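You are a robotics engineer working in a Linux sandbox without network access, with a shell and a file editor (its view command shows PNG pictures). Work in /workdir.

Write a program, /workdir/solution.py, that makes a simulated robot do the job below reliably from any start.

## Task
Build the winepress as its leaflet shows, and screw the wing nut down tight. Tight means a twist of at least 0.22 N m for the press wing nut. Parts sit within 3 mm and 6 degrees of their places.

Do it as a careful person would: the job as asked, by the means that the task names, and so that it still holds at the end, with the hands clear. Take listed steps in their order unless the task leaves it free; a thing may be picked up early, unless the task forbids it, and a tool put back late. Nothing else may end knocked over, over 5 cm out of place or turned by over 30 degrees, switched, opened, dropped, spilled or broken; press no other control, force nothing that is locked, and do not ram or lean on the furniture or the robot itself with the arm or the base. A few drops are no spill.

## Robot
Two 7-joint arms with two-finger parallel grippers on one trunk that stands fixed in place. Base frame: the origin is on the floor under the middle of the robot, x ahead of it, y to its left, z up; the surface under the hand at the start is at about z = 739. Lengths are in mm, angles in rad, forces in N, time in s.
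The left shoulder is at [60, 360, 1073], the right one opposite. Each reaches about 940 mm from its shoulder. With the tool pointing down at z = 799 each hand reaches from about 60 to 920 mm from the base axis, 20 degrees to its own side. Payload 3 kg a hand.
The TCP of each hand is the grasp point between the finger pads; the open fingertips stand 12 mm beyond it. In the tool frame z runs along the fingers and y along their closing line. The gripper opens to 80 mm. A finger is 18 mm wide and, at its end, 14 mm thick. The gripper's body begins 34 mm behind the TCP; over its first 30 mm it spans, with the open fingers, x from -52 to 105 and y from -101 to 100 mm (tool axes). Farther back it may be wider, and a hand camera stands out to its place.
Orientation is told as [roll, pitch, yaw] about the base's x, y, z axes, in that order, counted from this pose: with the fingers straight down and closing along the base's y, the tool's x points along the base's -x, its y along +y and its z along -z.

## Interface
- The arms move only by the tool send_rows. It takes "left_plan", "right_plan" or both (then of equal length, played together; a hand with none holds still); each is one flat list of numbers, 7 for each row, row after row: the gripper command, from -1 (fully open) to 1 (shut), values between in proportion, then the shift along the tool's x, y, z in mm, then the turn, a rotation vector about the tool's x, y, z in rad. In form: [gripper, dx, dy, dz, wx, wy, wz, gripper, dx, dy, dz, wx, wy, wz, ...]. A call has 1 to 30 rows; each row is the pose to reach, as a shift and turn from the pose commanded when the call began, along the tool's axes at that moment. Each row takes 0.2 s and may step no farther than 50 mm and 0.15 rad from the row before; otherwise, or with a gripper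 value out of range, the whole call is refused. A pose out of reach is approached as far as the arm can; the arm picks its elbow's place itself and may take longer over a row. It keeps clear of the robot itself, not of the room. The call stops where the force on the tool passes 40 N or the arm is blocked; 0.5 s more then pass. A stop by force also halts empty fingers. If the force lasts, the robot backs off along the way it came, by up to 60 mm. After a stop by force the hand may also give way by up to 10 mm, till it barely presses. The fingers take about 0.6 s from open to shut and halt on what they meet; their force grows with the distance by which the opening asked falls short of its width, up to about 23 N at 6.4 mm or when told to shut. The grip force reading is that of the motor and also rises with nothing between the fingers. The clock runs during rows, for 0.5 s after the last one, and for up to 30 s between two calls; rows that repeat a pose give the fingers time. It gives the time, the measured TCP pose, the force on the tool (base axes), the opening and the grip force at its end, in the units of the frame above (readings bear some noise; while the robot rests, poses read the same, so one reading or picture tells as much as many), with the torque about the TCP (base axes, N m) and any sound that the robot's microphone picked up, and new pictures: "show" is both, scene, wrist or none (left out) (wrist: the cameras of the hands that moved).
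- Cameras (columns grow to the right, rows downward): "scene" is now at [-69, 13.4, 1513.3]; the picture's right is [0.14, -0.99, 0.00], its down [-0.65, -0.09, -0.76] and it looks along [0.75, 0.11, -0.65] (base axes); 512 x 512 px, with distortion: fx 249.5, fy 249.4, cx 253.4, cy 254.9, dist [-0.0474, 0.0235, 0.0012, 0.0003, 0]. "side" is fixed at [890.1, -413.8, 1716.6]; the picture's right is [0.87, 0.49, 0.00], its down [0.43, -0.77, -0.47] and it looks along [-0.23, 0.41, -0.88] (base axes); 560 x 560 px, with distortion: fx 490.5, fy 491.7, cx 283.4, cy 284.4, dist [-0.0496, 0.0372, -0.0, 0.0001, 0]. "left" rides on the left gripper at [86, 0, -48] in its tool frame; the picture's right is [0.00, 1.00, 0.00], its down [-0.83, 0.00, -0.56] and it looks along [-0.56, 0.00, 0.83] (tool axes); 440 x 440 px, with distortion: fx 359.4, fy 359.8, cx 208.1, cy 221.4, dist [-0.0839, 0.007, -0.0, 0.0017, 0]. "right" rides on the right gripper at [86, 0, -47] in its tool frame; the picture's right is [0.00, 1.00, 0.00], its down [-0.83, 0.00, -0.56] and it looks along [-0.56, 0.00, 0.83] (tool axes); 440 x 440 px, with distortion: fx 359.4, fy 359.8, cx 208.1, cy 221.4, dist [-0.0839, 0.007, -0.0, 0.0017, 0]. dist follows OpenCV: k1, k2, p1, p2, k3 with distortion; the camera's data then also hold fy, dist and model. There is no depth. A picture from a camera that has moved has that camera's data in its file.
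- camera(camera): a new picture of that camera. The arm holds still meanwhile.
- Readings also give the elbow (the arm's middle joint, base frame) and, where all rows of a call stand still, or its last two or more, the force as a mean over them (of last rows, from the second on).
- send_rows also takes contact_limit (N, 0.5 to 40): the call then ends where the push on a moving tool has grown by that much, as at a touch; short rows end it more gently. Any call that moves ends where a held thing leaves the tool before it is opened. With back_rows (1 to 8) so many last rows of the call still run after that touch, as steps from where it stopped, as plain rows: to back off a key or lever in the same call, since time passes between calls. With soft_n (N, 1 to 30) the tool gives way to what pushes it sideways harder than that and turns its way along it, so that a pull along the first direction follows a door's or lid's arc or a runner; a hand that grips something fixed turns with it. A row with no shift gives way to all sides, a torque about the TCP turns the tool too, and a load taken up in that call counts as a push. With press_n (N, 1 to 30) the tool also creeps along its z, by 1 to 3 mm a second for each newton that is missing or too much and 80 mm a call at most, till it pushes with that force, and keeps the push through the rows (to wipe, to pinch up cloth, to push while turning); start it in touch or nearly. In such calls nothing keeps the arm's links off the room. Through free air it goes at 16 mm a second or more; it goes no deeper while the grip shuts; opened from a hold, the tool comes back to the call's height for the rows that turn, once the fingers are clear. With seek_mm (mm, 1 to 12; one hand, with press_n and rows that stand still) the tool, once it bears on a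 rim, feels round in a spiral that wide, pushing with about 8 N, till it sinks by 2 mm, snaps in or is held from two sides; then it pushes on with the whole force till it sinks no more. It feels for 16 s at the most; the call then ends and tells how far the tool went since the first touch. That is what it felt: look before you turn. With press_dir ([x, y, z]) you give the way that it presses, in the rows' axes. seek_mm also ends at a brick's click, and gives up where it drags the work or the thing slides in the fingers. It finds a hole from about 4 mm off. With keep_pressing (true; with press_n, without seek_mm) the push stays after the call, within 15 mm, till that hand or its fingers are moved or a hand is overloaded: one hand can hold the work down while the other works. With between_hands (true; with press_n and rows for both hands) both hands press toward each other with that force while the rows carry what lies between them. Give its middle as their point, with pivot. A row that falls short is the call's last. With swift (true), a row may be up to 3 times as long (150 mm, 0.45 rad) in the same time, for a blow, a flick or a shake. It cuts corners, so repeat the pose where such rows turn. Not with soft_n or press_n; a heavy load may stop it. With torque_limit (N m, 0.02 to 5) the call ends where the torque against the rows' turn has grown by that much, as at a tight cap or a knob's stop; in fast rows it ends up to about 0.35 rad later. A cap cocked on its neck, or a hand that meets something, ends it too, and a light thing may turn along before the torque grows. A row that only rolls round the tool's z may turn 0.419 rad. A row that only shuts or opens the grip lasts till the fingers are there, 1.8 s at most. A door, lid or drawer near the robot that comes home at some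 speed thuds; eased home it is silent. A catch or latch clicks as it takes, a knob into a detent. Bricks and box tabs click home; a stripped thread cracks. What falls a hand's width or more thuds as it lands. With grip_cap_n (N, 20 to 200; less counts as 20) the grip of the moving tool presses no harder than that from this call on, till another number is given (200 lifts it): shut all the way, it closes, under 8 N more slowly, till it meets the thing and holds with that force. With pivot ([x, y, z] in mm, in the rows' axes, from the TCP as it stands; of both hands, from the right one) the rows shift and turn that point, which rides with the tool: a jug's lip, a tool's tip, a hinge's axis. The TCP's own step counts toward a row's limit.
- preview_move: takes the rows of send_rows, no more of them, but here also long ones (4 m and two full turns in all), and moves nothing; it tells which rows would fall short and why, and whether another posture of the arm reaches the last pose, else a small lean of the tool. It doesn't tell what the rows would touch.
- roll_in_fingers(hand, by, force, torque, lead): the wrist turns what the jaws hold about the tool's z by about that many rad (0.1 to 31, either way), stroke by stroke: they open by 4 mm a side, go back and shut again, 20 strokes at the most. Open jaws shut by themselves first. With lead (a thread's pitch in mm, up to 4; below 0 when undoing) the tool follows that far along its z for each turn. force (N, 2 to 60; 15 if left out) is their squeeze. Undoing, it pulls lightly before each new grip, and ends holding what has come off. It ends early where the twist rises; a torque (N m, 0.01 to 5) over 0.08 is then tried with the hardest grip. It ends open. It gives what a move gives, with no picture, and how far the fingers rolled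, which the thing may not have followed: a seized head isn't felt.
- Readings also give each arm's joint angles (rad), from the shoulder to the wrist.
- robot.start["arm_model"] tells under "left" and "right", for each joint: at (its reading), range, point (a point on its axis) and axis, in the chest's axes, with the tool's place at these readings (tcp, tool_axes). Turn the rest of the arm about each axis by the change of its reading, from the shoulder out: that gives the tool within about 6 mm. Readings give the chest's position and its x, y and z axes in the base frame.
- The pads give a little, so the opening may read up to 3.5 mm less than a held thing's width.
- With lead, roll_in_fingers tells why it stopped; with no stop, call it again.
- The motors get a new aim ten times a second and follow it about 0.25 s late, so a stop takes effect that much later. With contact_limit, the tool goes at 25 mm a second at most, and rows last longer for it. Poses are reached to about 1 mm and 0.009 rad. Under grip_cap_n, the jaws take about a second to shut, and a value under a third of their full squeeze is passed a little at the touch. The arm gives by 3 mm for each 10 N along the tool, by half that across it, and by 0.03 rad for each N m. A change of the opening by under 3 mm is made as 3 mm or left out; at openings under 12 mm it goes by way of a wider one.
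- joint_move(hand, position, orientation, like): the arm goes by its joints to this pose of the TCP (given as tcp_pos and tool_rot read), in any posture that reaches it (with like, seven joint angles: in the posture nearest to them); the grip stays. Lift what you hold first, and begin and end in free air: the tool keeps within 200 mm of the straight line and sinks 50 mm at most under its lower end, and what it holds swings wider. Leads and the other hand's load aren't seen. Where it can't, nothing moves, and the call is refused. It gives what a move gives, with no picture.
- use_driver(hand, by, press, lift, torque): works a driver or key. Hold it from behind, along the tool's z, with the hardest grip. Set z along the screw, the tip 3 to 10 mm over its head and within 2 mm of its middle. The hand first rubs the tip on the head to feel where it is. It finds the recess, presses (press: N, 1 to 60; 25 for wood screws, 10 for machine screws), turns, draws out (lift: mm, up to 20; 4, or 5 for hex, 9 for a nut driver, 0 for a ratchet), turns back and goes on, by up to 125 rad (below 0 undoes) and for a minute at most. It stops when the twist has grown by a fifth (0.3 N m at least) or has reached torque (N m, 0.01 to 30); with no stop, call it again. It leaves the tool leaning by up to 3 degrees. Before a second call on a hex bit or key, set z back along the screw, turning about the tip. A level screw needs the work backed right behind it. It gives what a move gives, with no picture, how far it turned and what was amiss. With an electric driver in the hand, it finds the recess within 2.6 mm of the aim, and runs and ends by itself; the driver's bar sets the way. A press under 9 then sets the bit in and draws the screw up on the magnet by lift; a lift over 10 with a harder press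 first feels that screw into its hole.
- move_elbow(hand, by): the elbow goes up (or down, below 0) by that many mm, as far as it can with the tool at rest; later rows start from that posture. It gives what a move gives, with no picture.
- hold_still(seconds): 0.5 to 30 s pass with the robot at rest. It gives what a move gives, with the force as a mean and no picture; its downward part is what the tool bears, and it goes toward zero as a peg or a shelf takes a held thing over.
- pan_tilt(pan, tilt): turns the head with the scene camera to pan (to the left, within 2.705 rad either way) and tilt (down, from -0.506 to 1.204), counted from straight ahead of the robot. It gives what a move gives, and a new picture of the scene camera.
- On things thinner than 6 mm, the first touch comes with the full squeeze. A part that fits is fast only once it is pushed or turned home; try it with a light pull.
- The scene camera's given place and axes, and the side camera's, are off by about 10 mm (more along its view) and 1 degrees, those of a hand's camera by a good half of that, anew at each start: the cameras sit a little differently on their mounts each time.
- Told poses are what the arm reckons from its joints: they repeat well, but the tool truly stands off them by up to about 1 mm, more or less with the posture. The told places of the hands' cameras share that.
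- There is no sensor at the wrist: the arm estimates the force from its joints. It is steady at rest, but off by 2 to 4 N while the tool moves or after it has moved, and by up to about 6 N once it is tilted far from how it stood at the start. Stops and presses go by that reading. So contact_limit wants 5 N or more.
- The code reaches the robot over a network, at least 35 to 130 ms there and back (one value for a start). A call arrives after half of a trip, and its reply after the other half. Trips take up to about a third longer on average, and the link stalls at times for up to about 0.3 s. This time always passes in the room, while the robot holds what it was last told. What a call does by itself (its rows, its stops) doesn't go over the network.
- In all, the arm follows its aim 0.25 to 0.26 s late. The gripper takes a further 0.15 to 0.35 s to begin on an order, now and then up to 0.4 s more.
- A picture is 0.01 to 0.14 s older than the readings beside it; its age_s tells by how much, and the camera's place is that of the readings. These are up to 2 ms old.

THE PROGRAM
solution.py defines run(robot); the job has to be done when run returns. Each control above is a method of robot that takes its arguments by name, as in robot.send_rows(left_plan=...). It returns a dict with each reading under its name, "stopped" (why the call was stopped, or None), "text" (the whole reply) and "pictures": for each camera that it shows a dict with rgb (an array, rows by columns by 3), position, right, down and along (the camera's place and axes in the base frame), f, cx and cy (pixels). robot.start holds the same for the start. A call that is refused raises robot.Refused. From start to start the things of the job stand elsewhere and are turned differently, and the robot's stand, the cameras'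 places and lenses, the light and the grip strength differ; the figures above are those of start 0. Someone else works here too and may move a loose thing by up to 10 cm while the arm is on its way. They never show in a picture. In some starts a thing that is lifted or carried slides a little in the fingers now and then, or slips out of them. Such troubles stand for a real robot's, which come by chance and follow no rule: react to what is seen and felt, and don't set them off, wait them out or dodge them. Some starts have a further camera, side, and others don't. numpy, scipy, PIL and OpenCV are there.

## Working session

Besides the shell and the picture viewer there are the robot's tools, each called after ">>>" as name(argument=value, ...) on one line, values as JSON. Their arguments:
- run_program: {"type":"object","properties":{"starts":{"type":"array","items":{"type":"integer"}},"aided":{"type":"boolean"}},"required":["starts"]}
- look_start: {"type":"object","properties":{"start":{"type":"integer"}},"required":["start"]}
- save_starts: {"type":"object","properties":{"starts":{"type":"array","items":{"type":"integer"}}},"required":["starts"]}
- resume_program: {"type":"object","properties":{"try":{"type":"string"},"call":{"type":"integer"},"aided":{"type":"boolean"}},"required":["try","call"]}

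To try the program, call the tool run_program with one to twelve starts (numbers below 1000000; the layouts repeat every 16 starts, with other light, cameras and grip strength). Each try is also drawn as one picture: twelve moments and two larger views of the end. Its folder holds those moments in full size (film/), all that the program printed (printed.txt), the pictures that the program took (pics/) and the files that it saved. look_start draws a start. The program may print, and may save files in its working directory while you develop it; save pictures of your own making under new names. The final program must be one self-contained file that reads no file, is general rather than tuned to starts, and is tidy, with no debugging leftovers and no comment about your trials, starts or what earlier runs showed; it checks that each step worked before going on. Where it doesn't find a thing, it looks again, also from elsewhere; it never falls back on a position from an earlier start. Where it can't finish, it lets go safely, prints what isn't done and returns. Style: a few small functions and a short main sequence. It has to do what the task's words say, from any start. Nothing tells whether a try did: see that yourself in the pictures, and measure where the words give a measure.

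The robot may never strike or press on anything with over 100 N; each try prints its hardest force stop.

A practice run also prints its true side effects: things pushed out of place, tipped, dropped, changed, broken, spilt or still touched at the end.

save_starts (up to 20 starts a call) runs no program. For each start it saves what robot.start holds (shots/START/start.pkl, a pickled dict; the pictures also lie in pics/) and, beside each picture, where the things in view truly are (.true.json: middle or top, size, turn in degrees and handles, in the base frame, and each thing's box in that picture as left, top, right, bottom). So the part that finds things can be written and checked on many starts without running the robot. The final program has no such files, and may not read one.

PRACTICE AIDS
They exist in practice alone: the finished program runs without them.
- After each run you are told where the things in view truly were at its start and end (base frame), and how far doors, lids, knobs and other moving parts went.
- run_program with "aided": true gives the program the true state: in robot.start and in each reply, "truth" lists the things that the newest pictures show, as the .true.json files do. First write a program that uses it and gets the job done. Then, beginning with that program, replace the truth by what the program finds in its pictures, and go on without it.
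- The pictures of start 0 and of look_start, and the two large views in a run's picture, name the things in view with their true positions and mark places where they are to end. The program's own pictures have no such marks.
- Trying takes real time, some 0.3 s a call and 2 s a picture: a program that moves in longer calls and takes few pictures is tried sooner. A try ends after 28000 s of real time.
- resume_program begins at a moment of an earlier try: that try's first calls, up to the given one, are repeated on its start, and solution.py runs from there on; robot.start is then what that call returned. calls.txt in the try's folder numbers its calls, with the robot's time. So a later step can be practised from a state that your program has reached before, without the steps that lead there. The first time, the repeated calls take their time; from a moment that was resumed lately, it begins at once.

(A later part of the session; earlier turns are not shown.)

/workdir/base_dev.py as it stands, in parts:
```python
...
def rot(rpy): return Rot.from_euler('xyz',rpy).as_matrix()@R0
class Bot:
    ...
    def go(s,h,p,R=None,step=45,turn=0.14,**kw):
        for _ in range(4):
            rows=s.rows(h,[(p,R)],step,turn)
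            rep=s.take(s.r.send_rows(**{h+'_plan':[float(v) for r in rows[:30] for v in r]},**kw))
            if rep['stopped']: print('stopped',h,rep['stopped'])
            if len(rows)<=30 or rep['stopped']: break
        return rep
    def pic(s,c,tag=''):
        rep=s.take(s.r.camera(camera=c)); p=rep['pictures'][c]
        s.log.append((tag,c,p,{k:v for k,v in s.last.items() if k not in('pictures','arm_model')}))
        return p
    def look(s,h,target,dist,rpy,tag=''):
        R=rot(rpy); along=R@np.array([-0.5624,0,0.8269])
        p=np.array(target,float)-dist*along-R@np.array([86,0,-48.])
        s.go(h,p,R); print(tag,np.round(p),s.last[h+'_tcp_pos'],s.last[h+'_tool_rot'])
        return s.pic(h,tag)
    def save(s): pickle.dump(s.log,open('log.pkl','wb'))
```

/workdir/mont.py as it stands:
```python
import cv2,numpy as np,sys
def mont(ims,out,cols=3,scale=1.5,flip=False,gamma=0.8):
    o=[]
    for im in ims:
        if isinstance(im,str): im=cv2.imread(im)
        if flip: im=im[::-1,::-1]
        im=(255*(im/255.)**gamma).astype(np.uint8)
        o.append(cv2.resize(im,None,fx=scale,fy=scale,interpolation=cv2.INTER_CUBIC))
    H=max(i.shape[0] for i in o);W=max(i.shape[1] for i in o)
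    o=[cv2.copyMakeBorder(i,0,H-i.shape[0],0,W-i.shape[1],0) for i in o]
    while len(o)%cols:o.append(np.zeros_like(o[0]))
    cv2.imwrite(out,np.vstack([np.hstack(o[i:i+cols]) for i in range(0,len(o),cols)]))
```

View /workdir/v/a.png

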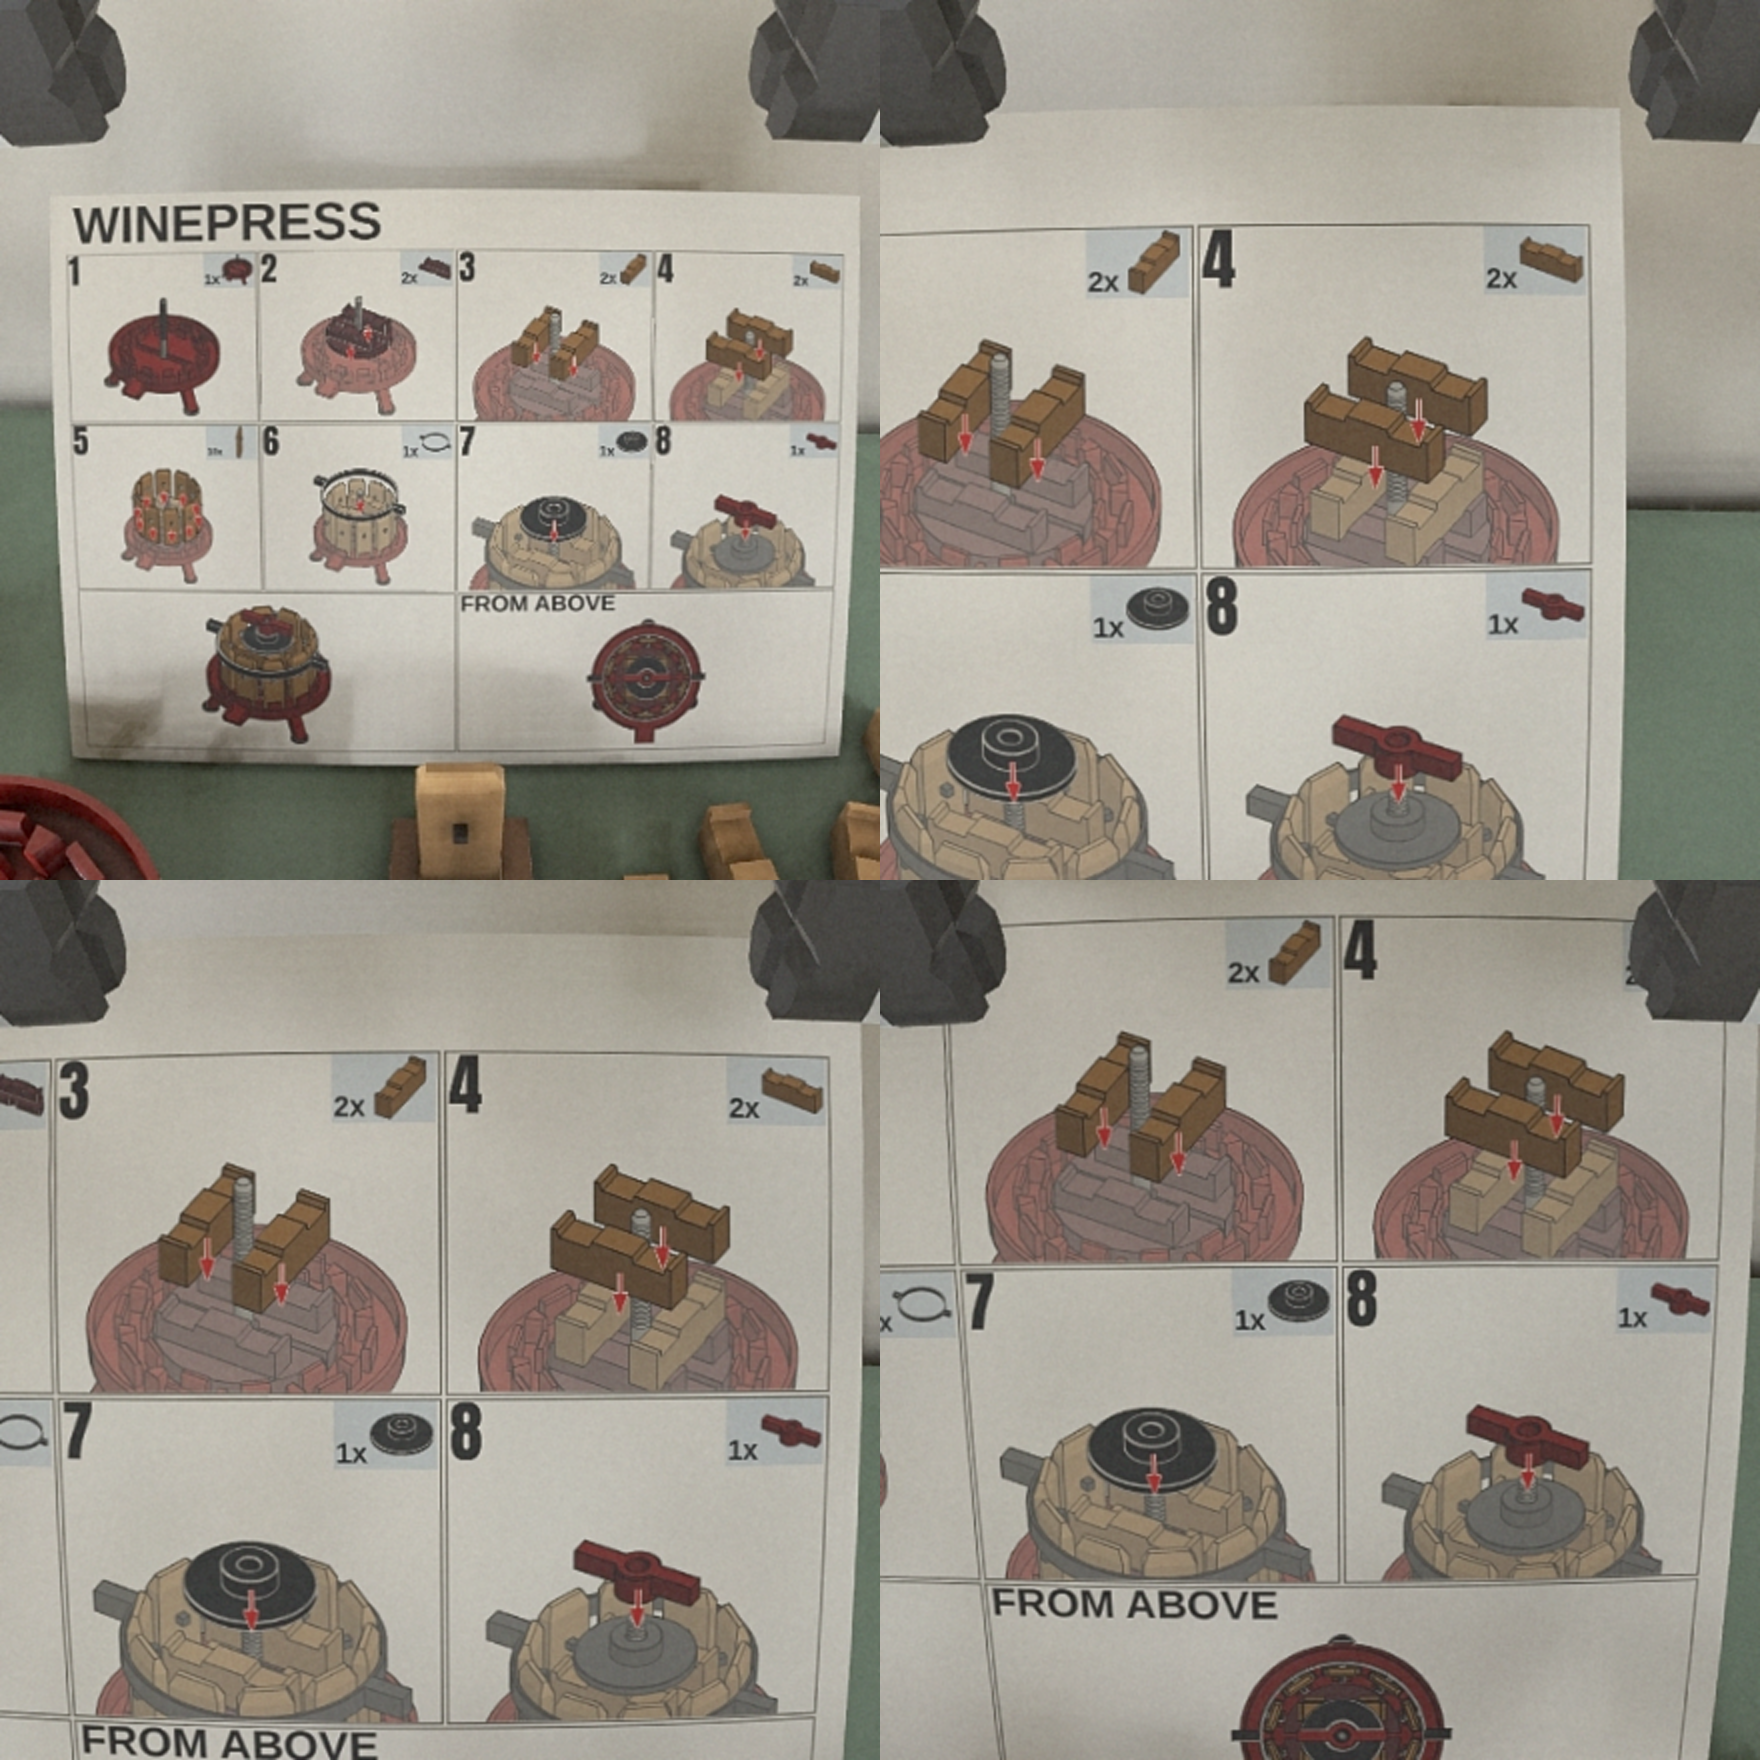

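View /workdir/v/b.png

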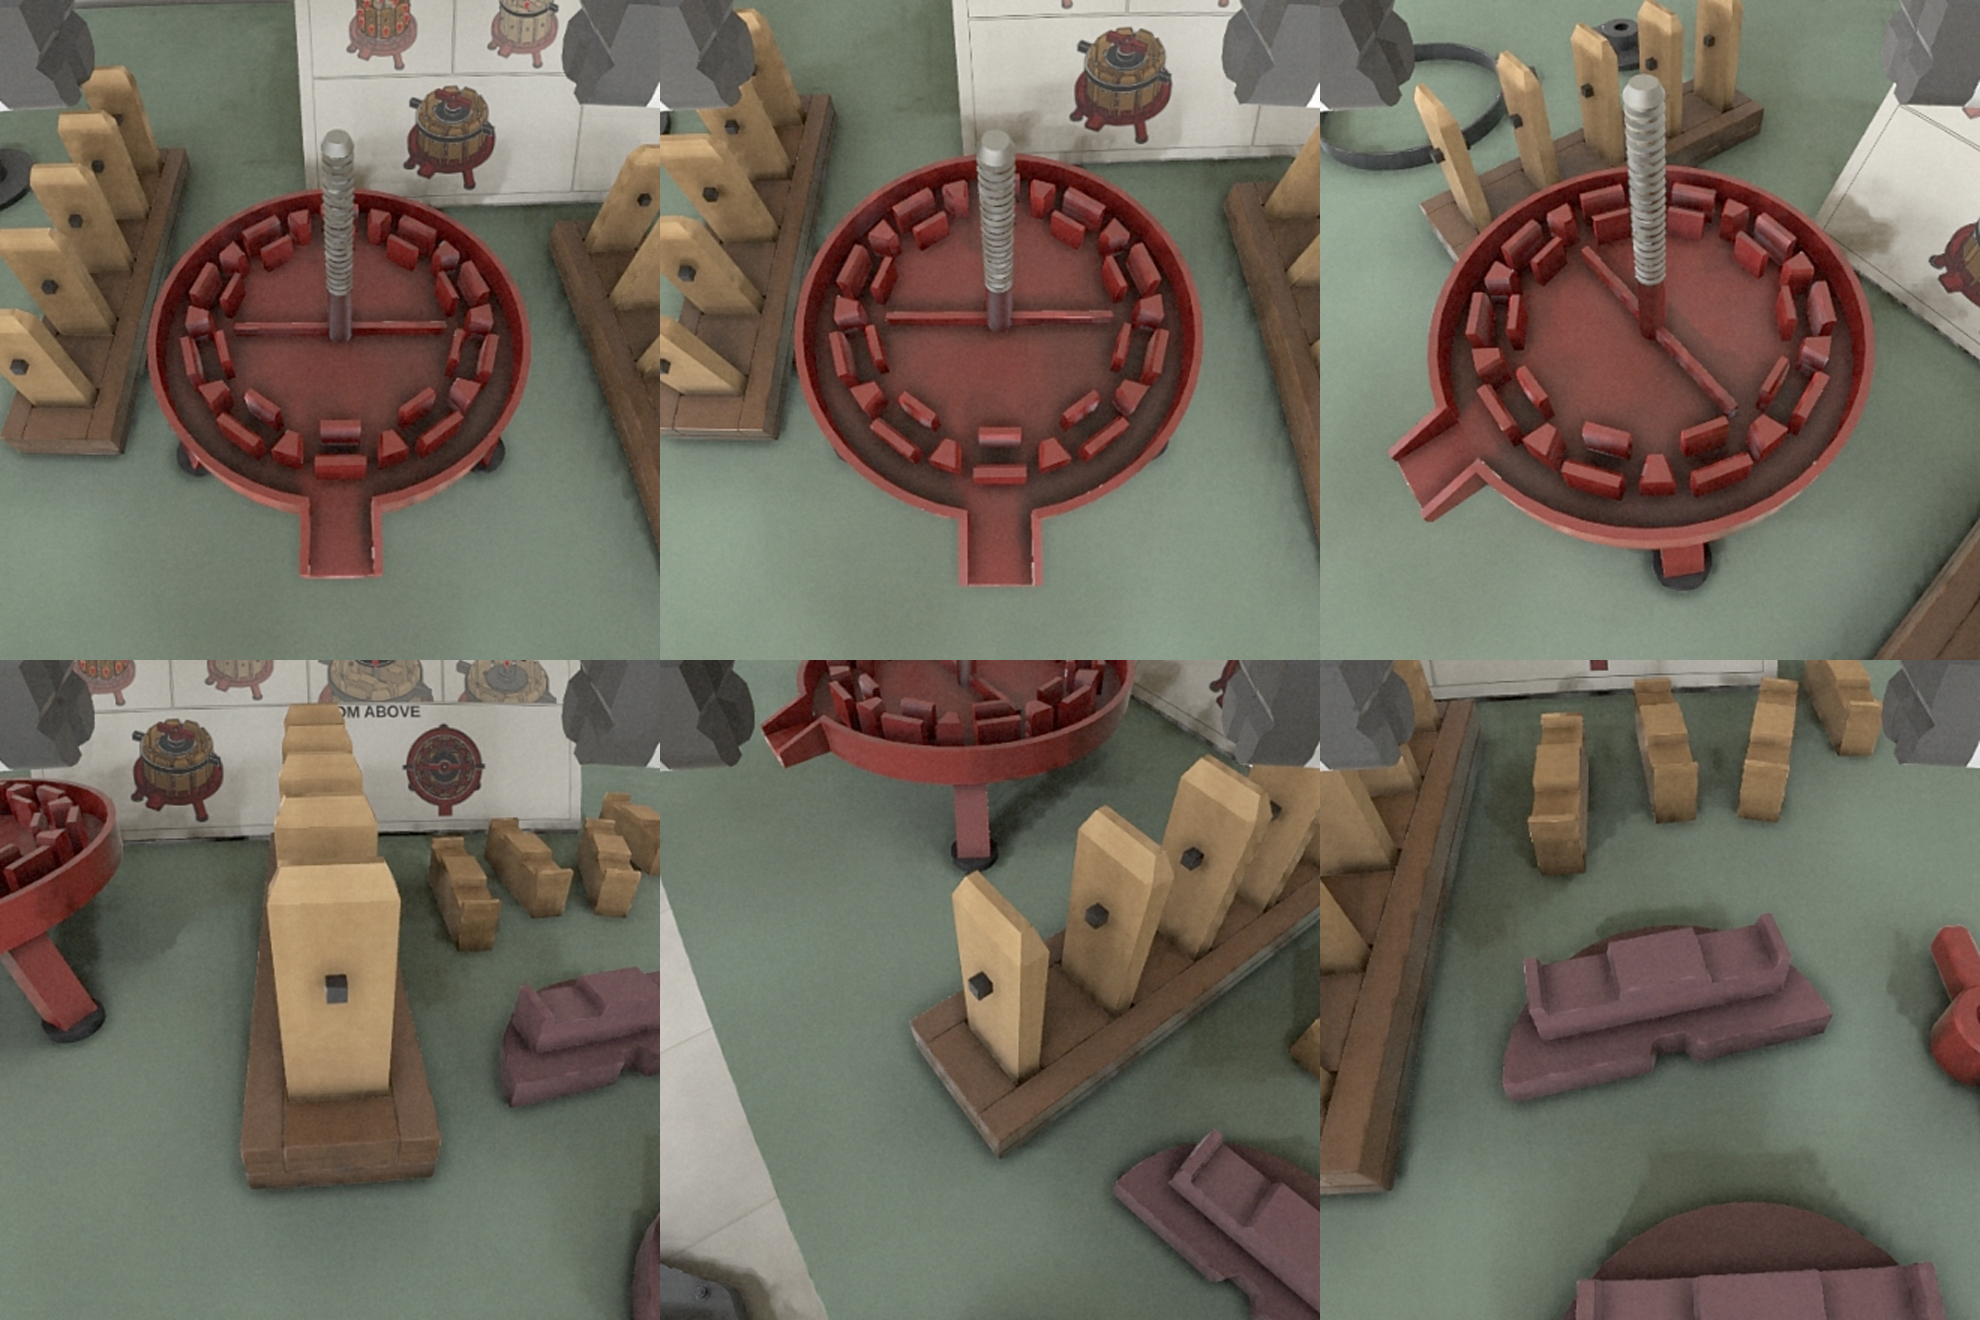

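View /workdir/v/c.png

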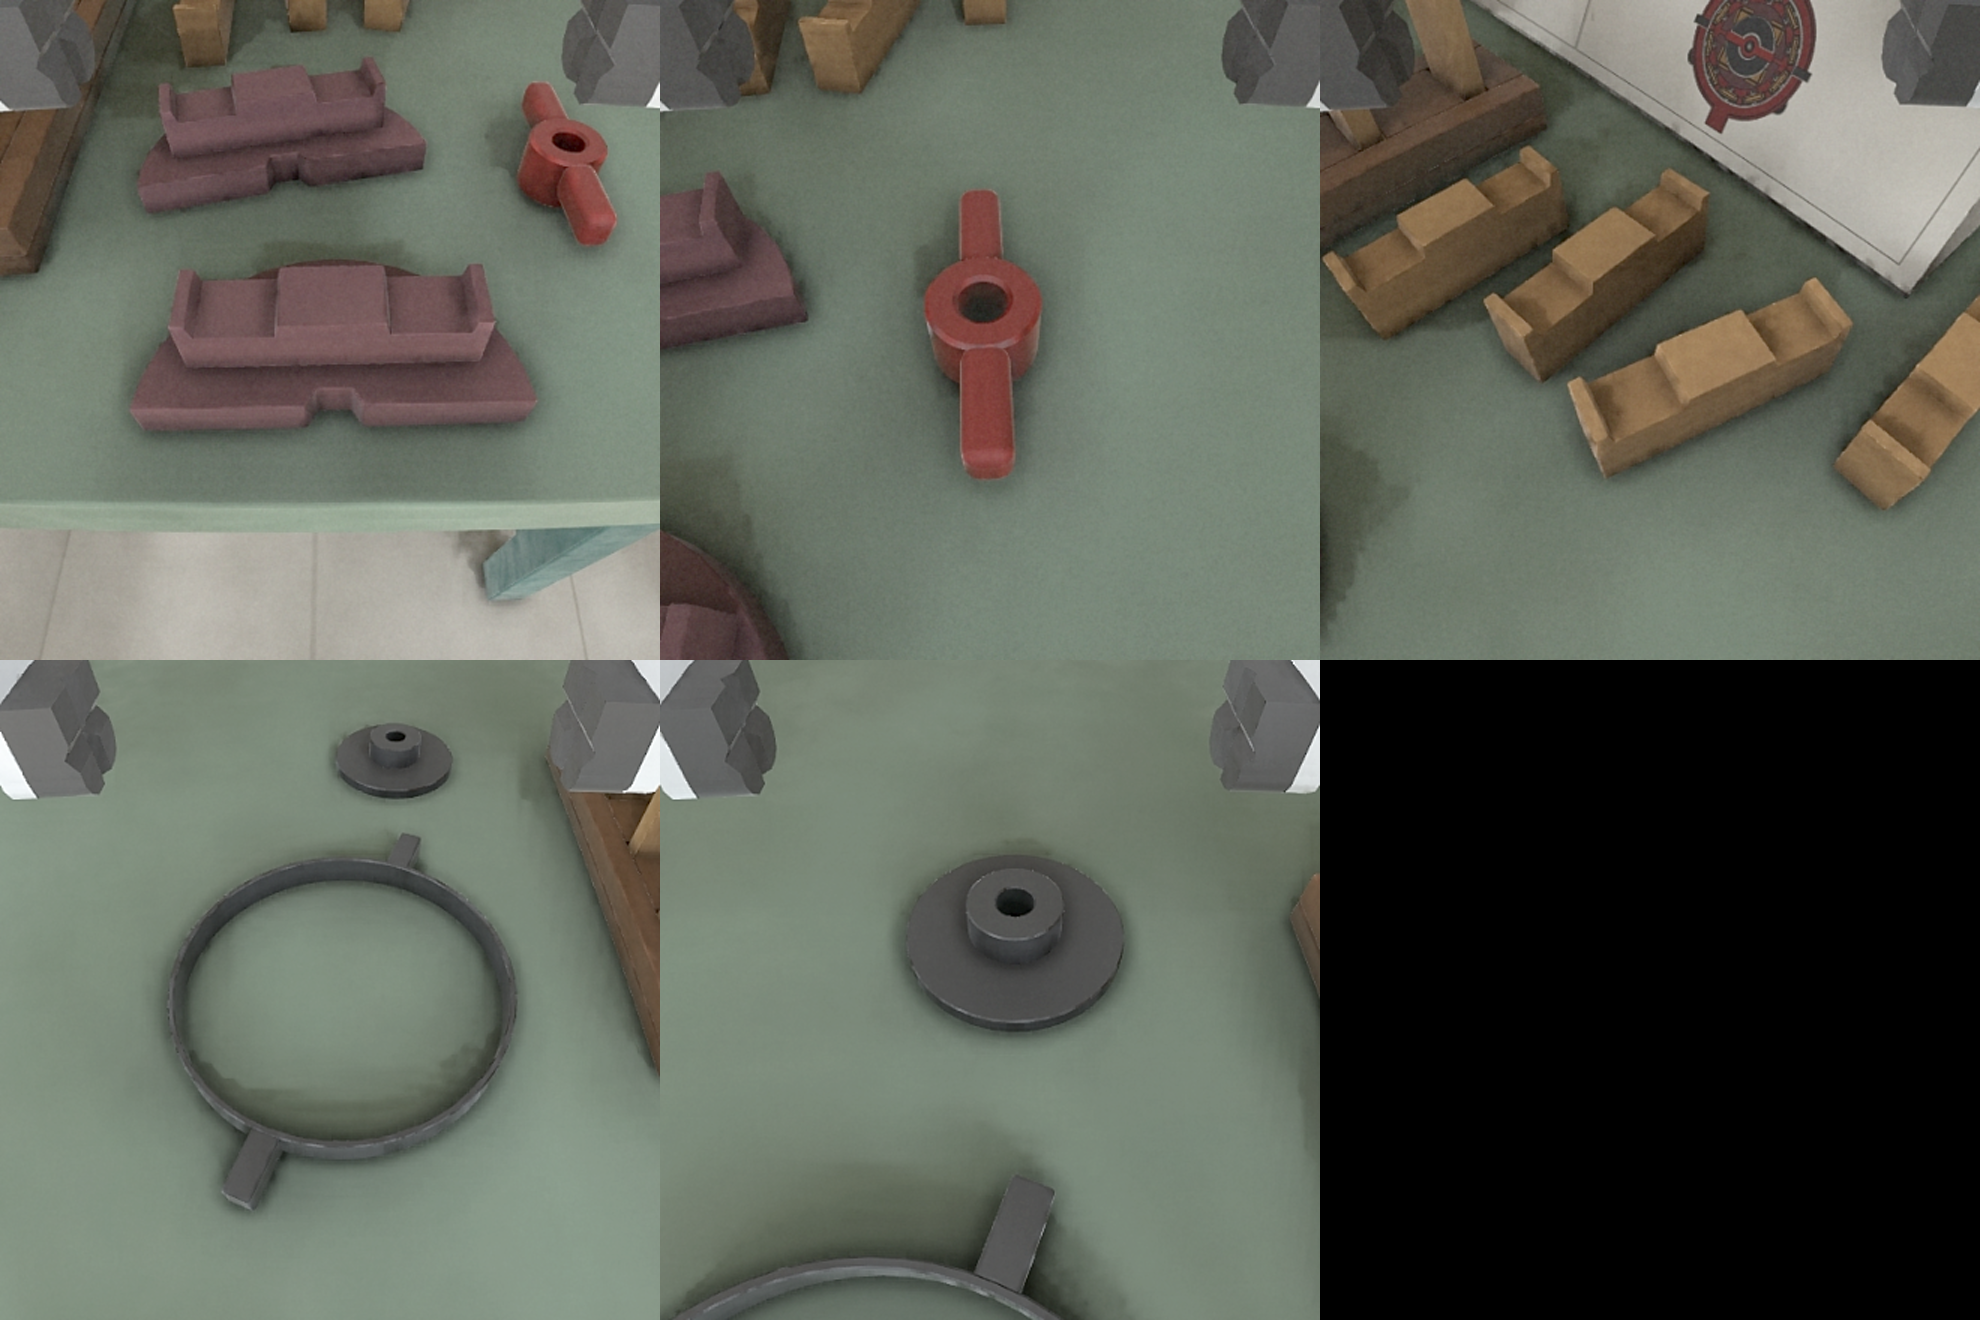

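```bash
cd /workdir; cp base_dev.py solution.py; cat >> solution.py <<'EOF'
def tl(yaw,az,t):
    ax=np.array([np.sin(az),-np.cos(az),0])
    return Rot.from_matrix(Rot.from_rotvec(ax*t).as_matrix()@Rot.from_euler('z',yaw).as_matrix()).as_euler('xyz')
def run(robot):
    b=Bot(robot)
    b.go('right',[450,-450,1100])
    BL=np.array([870,124,741.]);BR=np.array([898,-296,741.]);TL=np.array([1015,134,1005.])
    def at(u,v): return BL+(BR-BL)*u+(TL-BL)*v
    B=[724,100,800]
    b.go('left',[700,150,1100])
    b.look('left',at(.25,.62),230,[0,-0.6,-0.1],'leaf')
    b.look('left',at(.25,.3),230,[0,-0.3,-0.1],'leaf')
    b.go('left',[700,150,1050],rot([0,0,0]))
    b.look('left',B,270,[0,0,0],'base')
    b.look('left',B,270,[0,-0.4,0],'base')
    b.look('left',B,270,[0,0,0.8],'base')
    b.look('left',B,270,[0,0,-0.8],'base')
    b.look('left',B,270,[0,-0.3,-1.57],'base')
    b.look('left',B,260,[0,0.2,-1.57],'base')
    b.look('left',B,270,[0,0.2,-2.3],'base')
    b.look('left',B,270,[0,0.3,-3.1],'base')
    b.look('left',B,250,[0,0.59,-3.1],'base')
    b.look('left',[655,100,800],170,[0,0.59,-3.1],'sock')
    b.go('left',[600,130,1000])
    b.go('left',[600,130,1000],rot([0,0,-1.57]))
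    b.look('left',[655,100,800],150,[0,0.,-1.57],'sock')
    b.go('left',[600,100,960],rot([0,0,0]))
    b.look('left',[655,100,800],150,[0,0.,0],'sock')
    b.look('left',[690,100,830],250,[0,-0.85,0],'baselow')
    b.go('left',[600,200,1050],rot([0,0,0]))
    b.look('left',[724,100,900],170,[0,-0.6,0],'spindle')
    b.go('left',[650,300,1050],rot([0,0,0]))
    b.look('left',[698,258,810],190,[0,-0.7,-1.5],'stave')
    b.look('left',[698,258,830],150,[0,-0.7,0],'stave')
    b.go('left',[650,300,1000],rot([0,0,0]))
    b.look('left',[721,433,747],250,[0,-0.6,0],'hoop')
    b.look('left',[721,433,747],270,[0,0.,-1.2],'hoop')
    b.look('left',[890,400,750],170,[0,-0.6,0],'plate')
    b.look('left',[890,400,750],170,[0,-0.2,-0.3],'plate')
    b.go('left',[500,450,1100],rot([0,0,0]))
    b.go('right',[600,-300,1000])
    b.look('right',[642,-336,755],150,[0,-0.6,1.3],'nut')
    b.look('right',[642,-336,755],150,[0,0.4,1.3],'nut')
    b.look('right',[642,-336,755],150,[0,-0.5,0],'nut')
    b.look('right',[560,-244,756],170,[0,-0.6,0],'board')
    b.look('right',[560,-244,756],170,[0,0.55,0],'board')
    b.go('right',[600,-300,950],rot([0,0,0]))
    b.look('right',[560,-244,756],170,[0,-0.5,1.5],'board')
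    b.look('right',[807,-278,754],170,[0,-0.5,1.0],'block')
    b.look('right',[807,-278,754],170,[0,-0.2,0],'block')
    b.go('right',[600,-300,1000],rot([0,0,0]))
    b.look('right',at(.75,.16),150,[0,-0.2,0.3],'above')
    b.go('right',[600,-300,1000],rot([0,0,0]))
    b.look('right',B,300,[0,0,0.4],'base')
    b.look('right',B,300,[0,0,1.2],'base')
    b.look('right',B,300,[0,-0.3,-0.3],'base')
    b.go('right',[550,-300,1050],rot([0,0,0]))
    b.go('left',[550,150,1050],rot([0,0,-1.57]))
    b.grip['left']=0.2
    b.go('left',[550,150,1050],rot([0,0,0]))
    b.go('left',[550,150,1050],rot([0,0,1.57]))
    b.pic('left','fing')
    b.look('right',[550,150,1070],260,[0,-0.97,1.57],'finger')
    b.go('left',[550,150,1050],rot([0,0,0]))
    b.pic('right','finger')
    b.grip['left']=1
    b.go('left',[550,150,1050],rot([0,0,-1.57]))
    b.pic('right','finger')
    b.pic('left','fing')
    b.save()
EOF
```

```text
(no output)
```

>>> run_program(starts=[0])

```text
start 0: the program ran to its end; ended at 127 s after 94 calls; force stops 0; side effects: none; picture: runs/003_start0/film.png
truly, at the start (base frame, mm): press stave middle [698.0, 258.0, 798.0], turned 0.0 degrees; press stave middle [748.0, 258.0, 798.0], turned 0.0 degrees; press stave middle [798.0, 257.0, 798.0], turned 0.0 degrees; press stave middle [848.0, 257.0, 798.0], turned 0.0 degrees; press stave middle [898.0, 256.0, 798.0], turned 0.0 degrees; press stave middle [615.0, -104.0, 798.0], turned 4.0 degrees; press stave middle [665.0, -100.0, 798.0], turned 4.0 degrees; press stave middle [715.0, -97.0, 798.0], turned 4.0 degrees; press stave middle [765.0, -94.0, 798.0], turned 4.0 degrees; press stave middle [815.0, -91.0, 798.0], turned 4.0 degrees; press hoop middle [721.0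, 433.0, 747.0], turned -22.0 degrees; half moon board middle [560.0, -244.0, 756.0], turned -89.0 degrees; half moon board middle [661.0, -220.0, 756.0], turned -77.0 degrees; notched press block middle [771.0, -175.0, 754.0], turned 3.0 degrees; notched press block middle [806.0, -223.0, 754.0], turned 8.0 degrees; notched press block middle [807.0, -278.0, 754.0], turned -12.0 degrees
truly, at the end (base frame, mm): press stave middle [698.0, 258.0, 798.0], turned 0.0 degrees; press stave middle [748.0, 258.0, 798.0], turned 0.0 degrees; press stave middle [798.0, 257.0, 798.0], turned 0.0 degrees; press stave middle [848.0, 257.0, 798.0], turned 0.0 degrees; press stave middle [898.0, 256.0, 798.0], turned 0.0 degrees; press stave middle [615.0, -104.0, 798.0], turned 4.0 degrees; press stave middle [665.0, -100.0, 798.0], turned 4.0 degrees; press stave middle [715.0, -97.0, 798.0], turned 4.0 degrees; press stave middle [765.0, -94.0, 798.0], turned 4.0 degrees; press stave middle [815.0, -91.0, 798.0], turned 4.0 degrees; press hoop middle [721.0, 433.0, 747.0], turned -22.0 degrees; half moon board middle [560.0, -244.0, 756.0], turned -89.0 degrees; half moon board middle [661.0, -220.0, 756.0], turned -77.0 degrees; notched press block middle [771.0, -175.0, 754.0], turned 3.0 degrees; notched press block middle [806.0, -223.0, 754.0], turned 8.0 degrees; notched press block middle [807.0, -278.0, 754.0], turned -12.0 degrees
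leaf [851.  37. 998.] [852.0, 37.1, 997.2] [-0.003, -0.601, -0.096]
leaf [837.  30. 943.] [837.1, 29.4, 944.6] [0.002, -0.304, -0.106]
base [658. 100. 975.] [657.7, 100.0, 975.9] [0.005, 0.004, -0.002]
base [595. 100. 936.] [595.4, 100.4, 935.3] [-0.009, -0.405, 0.007]
base [678.  53. 975.] [677.8, 51.8, 975.3] [0.01, 0.0, 0.801]
base [678. 147. 975.] [679.2, 148.0, 974.4] [-0.003, -0.003, -0.808]
base [724. 215. 948.] [723.7, 214.4, 948.3] [0.003, -0.303, -1.568]
base [724. 126. 976.] [724.0, 125.3, 975.1] [-0.002, 0.206, -1.568]
base [744. 122. 985.] [743.8, 122.0, 985.0] [0.004, 0.201, -2.299]
base [735. 100. 987.] [734.9, 100.6, 986.9] [0.002, 0.302, -3.107]
base [681.  98. 962.] [680.5, 97.9, 962.5] [-0.002, 0.586, -3.094]
sock [612.  98. 882.] [612.3, 98.6, 881.8] [-0.001, 0.595, -3.101]
sock [655.  98. 876.] [652.1, 97.6, 882.5] [0.04, -0.005, -1.567]
sock [657. 100. 876.] [656.6, 100.0, 875.1] [0.002, 0.005, -0.007]
baselow [535. 100. 894.] [534.6, 100.6, 894.2] [-0.007, -0.852, 0.005]
spindle [664. 100. 971.] [663.0, 99.9, 971.5] [0.0, -0.6, -0.001]
stave [692. 344. 880.] [692.5, 345.2, 879.8] [0.005, -0.694, -1.503]
stave [650. 258. 889.] [650.2, 258.5, 889.1] [-0.002, -0.696, 0.005]
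hoop [586. 433. 847.] [585.5, 433.2, 847.1] [-0.004, -0.597, -0.001]
hoop [697. 494. 922.] [696.4, 494.6, 923.1] [-0.004, 0.002, -1.203]
plate [830. 400. 821.] [830.9, 400.7, 820.4] [0.004, -0.6, 0.004]
plate [863. 408. 839.] [863.8, 407.7, 838.8] [-0.002, -0.196, -0.3]
nut [ 631. -376.  819.] [631.8, -376.6, 818.8] [-0.004, -0.604, 1.304]
nut [ 650. -306.  824.] [649.9, -306.6, 824.6] [0.0, 0.401, 1.293]
nut [ 607. -336.  823.] [607.2, -335.9, 822.5] [0.002, -0.496, 0.0]
board [ 500. -244.  827.] [499.1, -244.3, 826.5] [0.0, -0.597, 0.0]
board [ 600. -244.  840.] [600.3, -243.7, 840.5] [-0.002, 0.545, 0.0]
board [ 556. -297.  833.] [556.2, -295.3, 833.7] [-0.005, -0.5, 1.508]
block [ 778. -322.  831.] [778.8, -324.0, 829.1] [0.01, -0.499, 0.995]
block [ 779. -278.  843.] [779.5, -278.4, 843.4] [-0.002, -0.207, -0.009]
above [ 901. -193.  858.] [888.4, -199.8, 862.6] [0.002, -0.189, 0.283]
base [ 648.   68. 1000.] [648.4, 67.2, 1000.3] [-0.004, 0.009, 0.398]
base [ 694.   23. 1000.] [694.5, 23.5, 1001.3] [0.0, -0.01, 1.206]
base [592. 141. 967.] [593.1, 139.9, 966.3] [-0.001, -0.297, -0.308]
finger [ 550.  -22. 1115.] [550.3, -21.6, 1114.6] [-0.007, -0.968, 1.573]
```

```bash
cd /workdir; python3 -c "
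from mont import *
import pickle
L=pickle.load(open('runs/003_start0/log.pkl','rb'))
print([(i,l[0]) for i,l in enumerate(L)])
g=lambda ids:[L[i][2]['rgb'][:,:,::-1] for i in ids]
mont([g([0])[0][100:400,20:420][::-1,::-1][:300,:400],g([30])[0][70:370,20:420][::-1,::-1]],'v/a.png',2,2.4,False)
mont(g([10,11,12,13,14,15]),'v/b.png',3,1.5,True,0.65)
mont(g([16,17,18,22,23,27,28,35,36,37,34,38]),'v/c.png',4,1.1,True,0.65)
"
```

```text
[(0, 'leaf'), (1, 'leaf'), (2, 'base'), (3, 'base'), (4, 'base'), (5, 'base'), (6, 'base'), (7, 'base'), (8, 'base'), (9, 'base'), (10, 'base'), (11, 'sock'), (12, 'sock'), (13, 'sock'), (14, 'baselow'), (15, 'spindle'), (16, 'stave'), (17, 'stave'), (18, 'hoop'), (19, 'hoop'), (20, 'plate'), (21, 'plate'), (22, 'nut'), (23, 'nut'), (24, 'nut'), (25, 'board'), (26, 'board'), (27, 'board'), (28, 'block'), (29, 'block'), (30, 'above'), (31, 'base'), (32, 'base'), (33, 'base'), (34, 'fing'), (35, 'finger'), (36, 'finger'), (37, 'finger'), (38, 'fing')]
```

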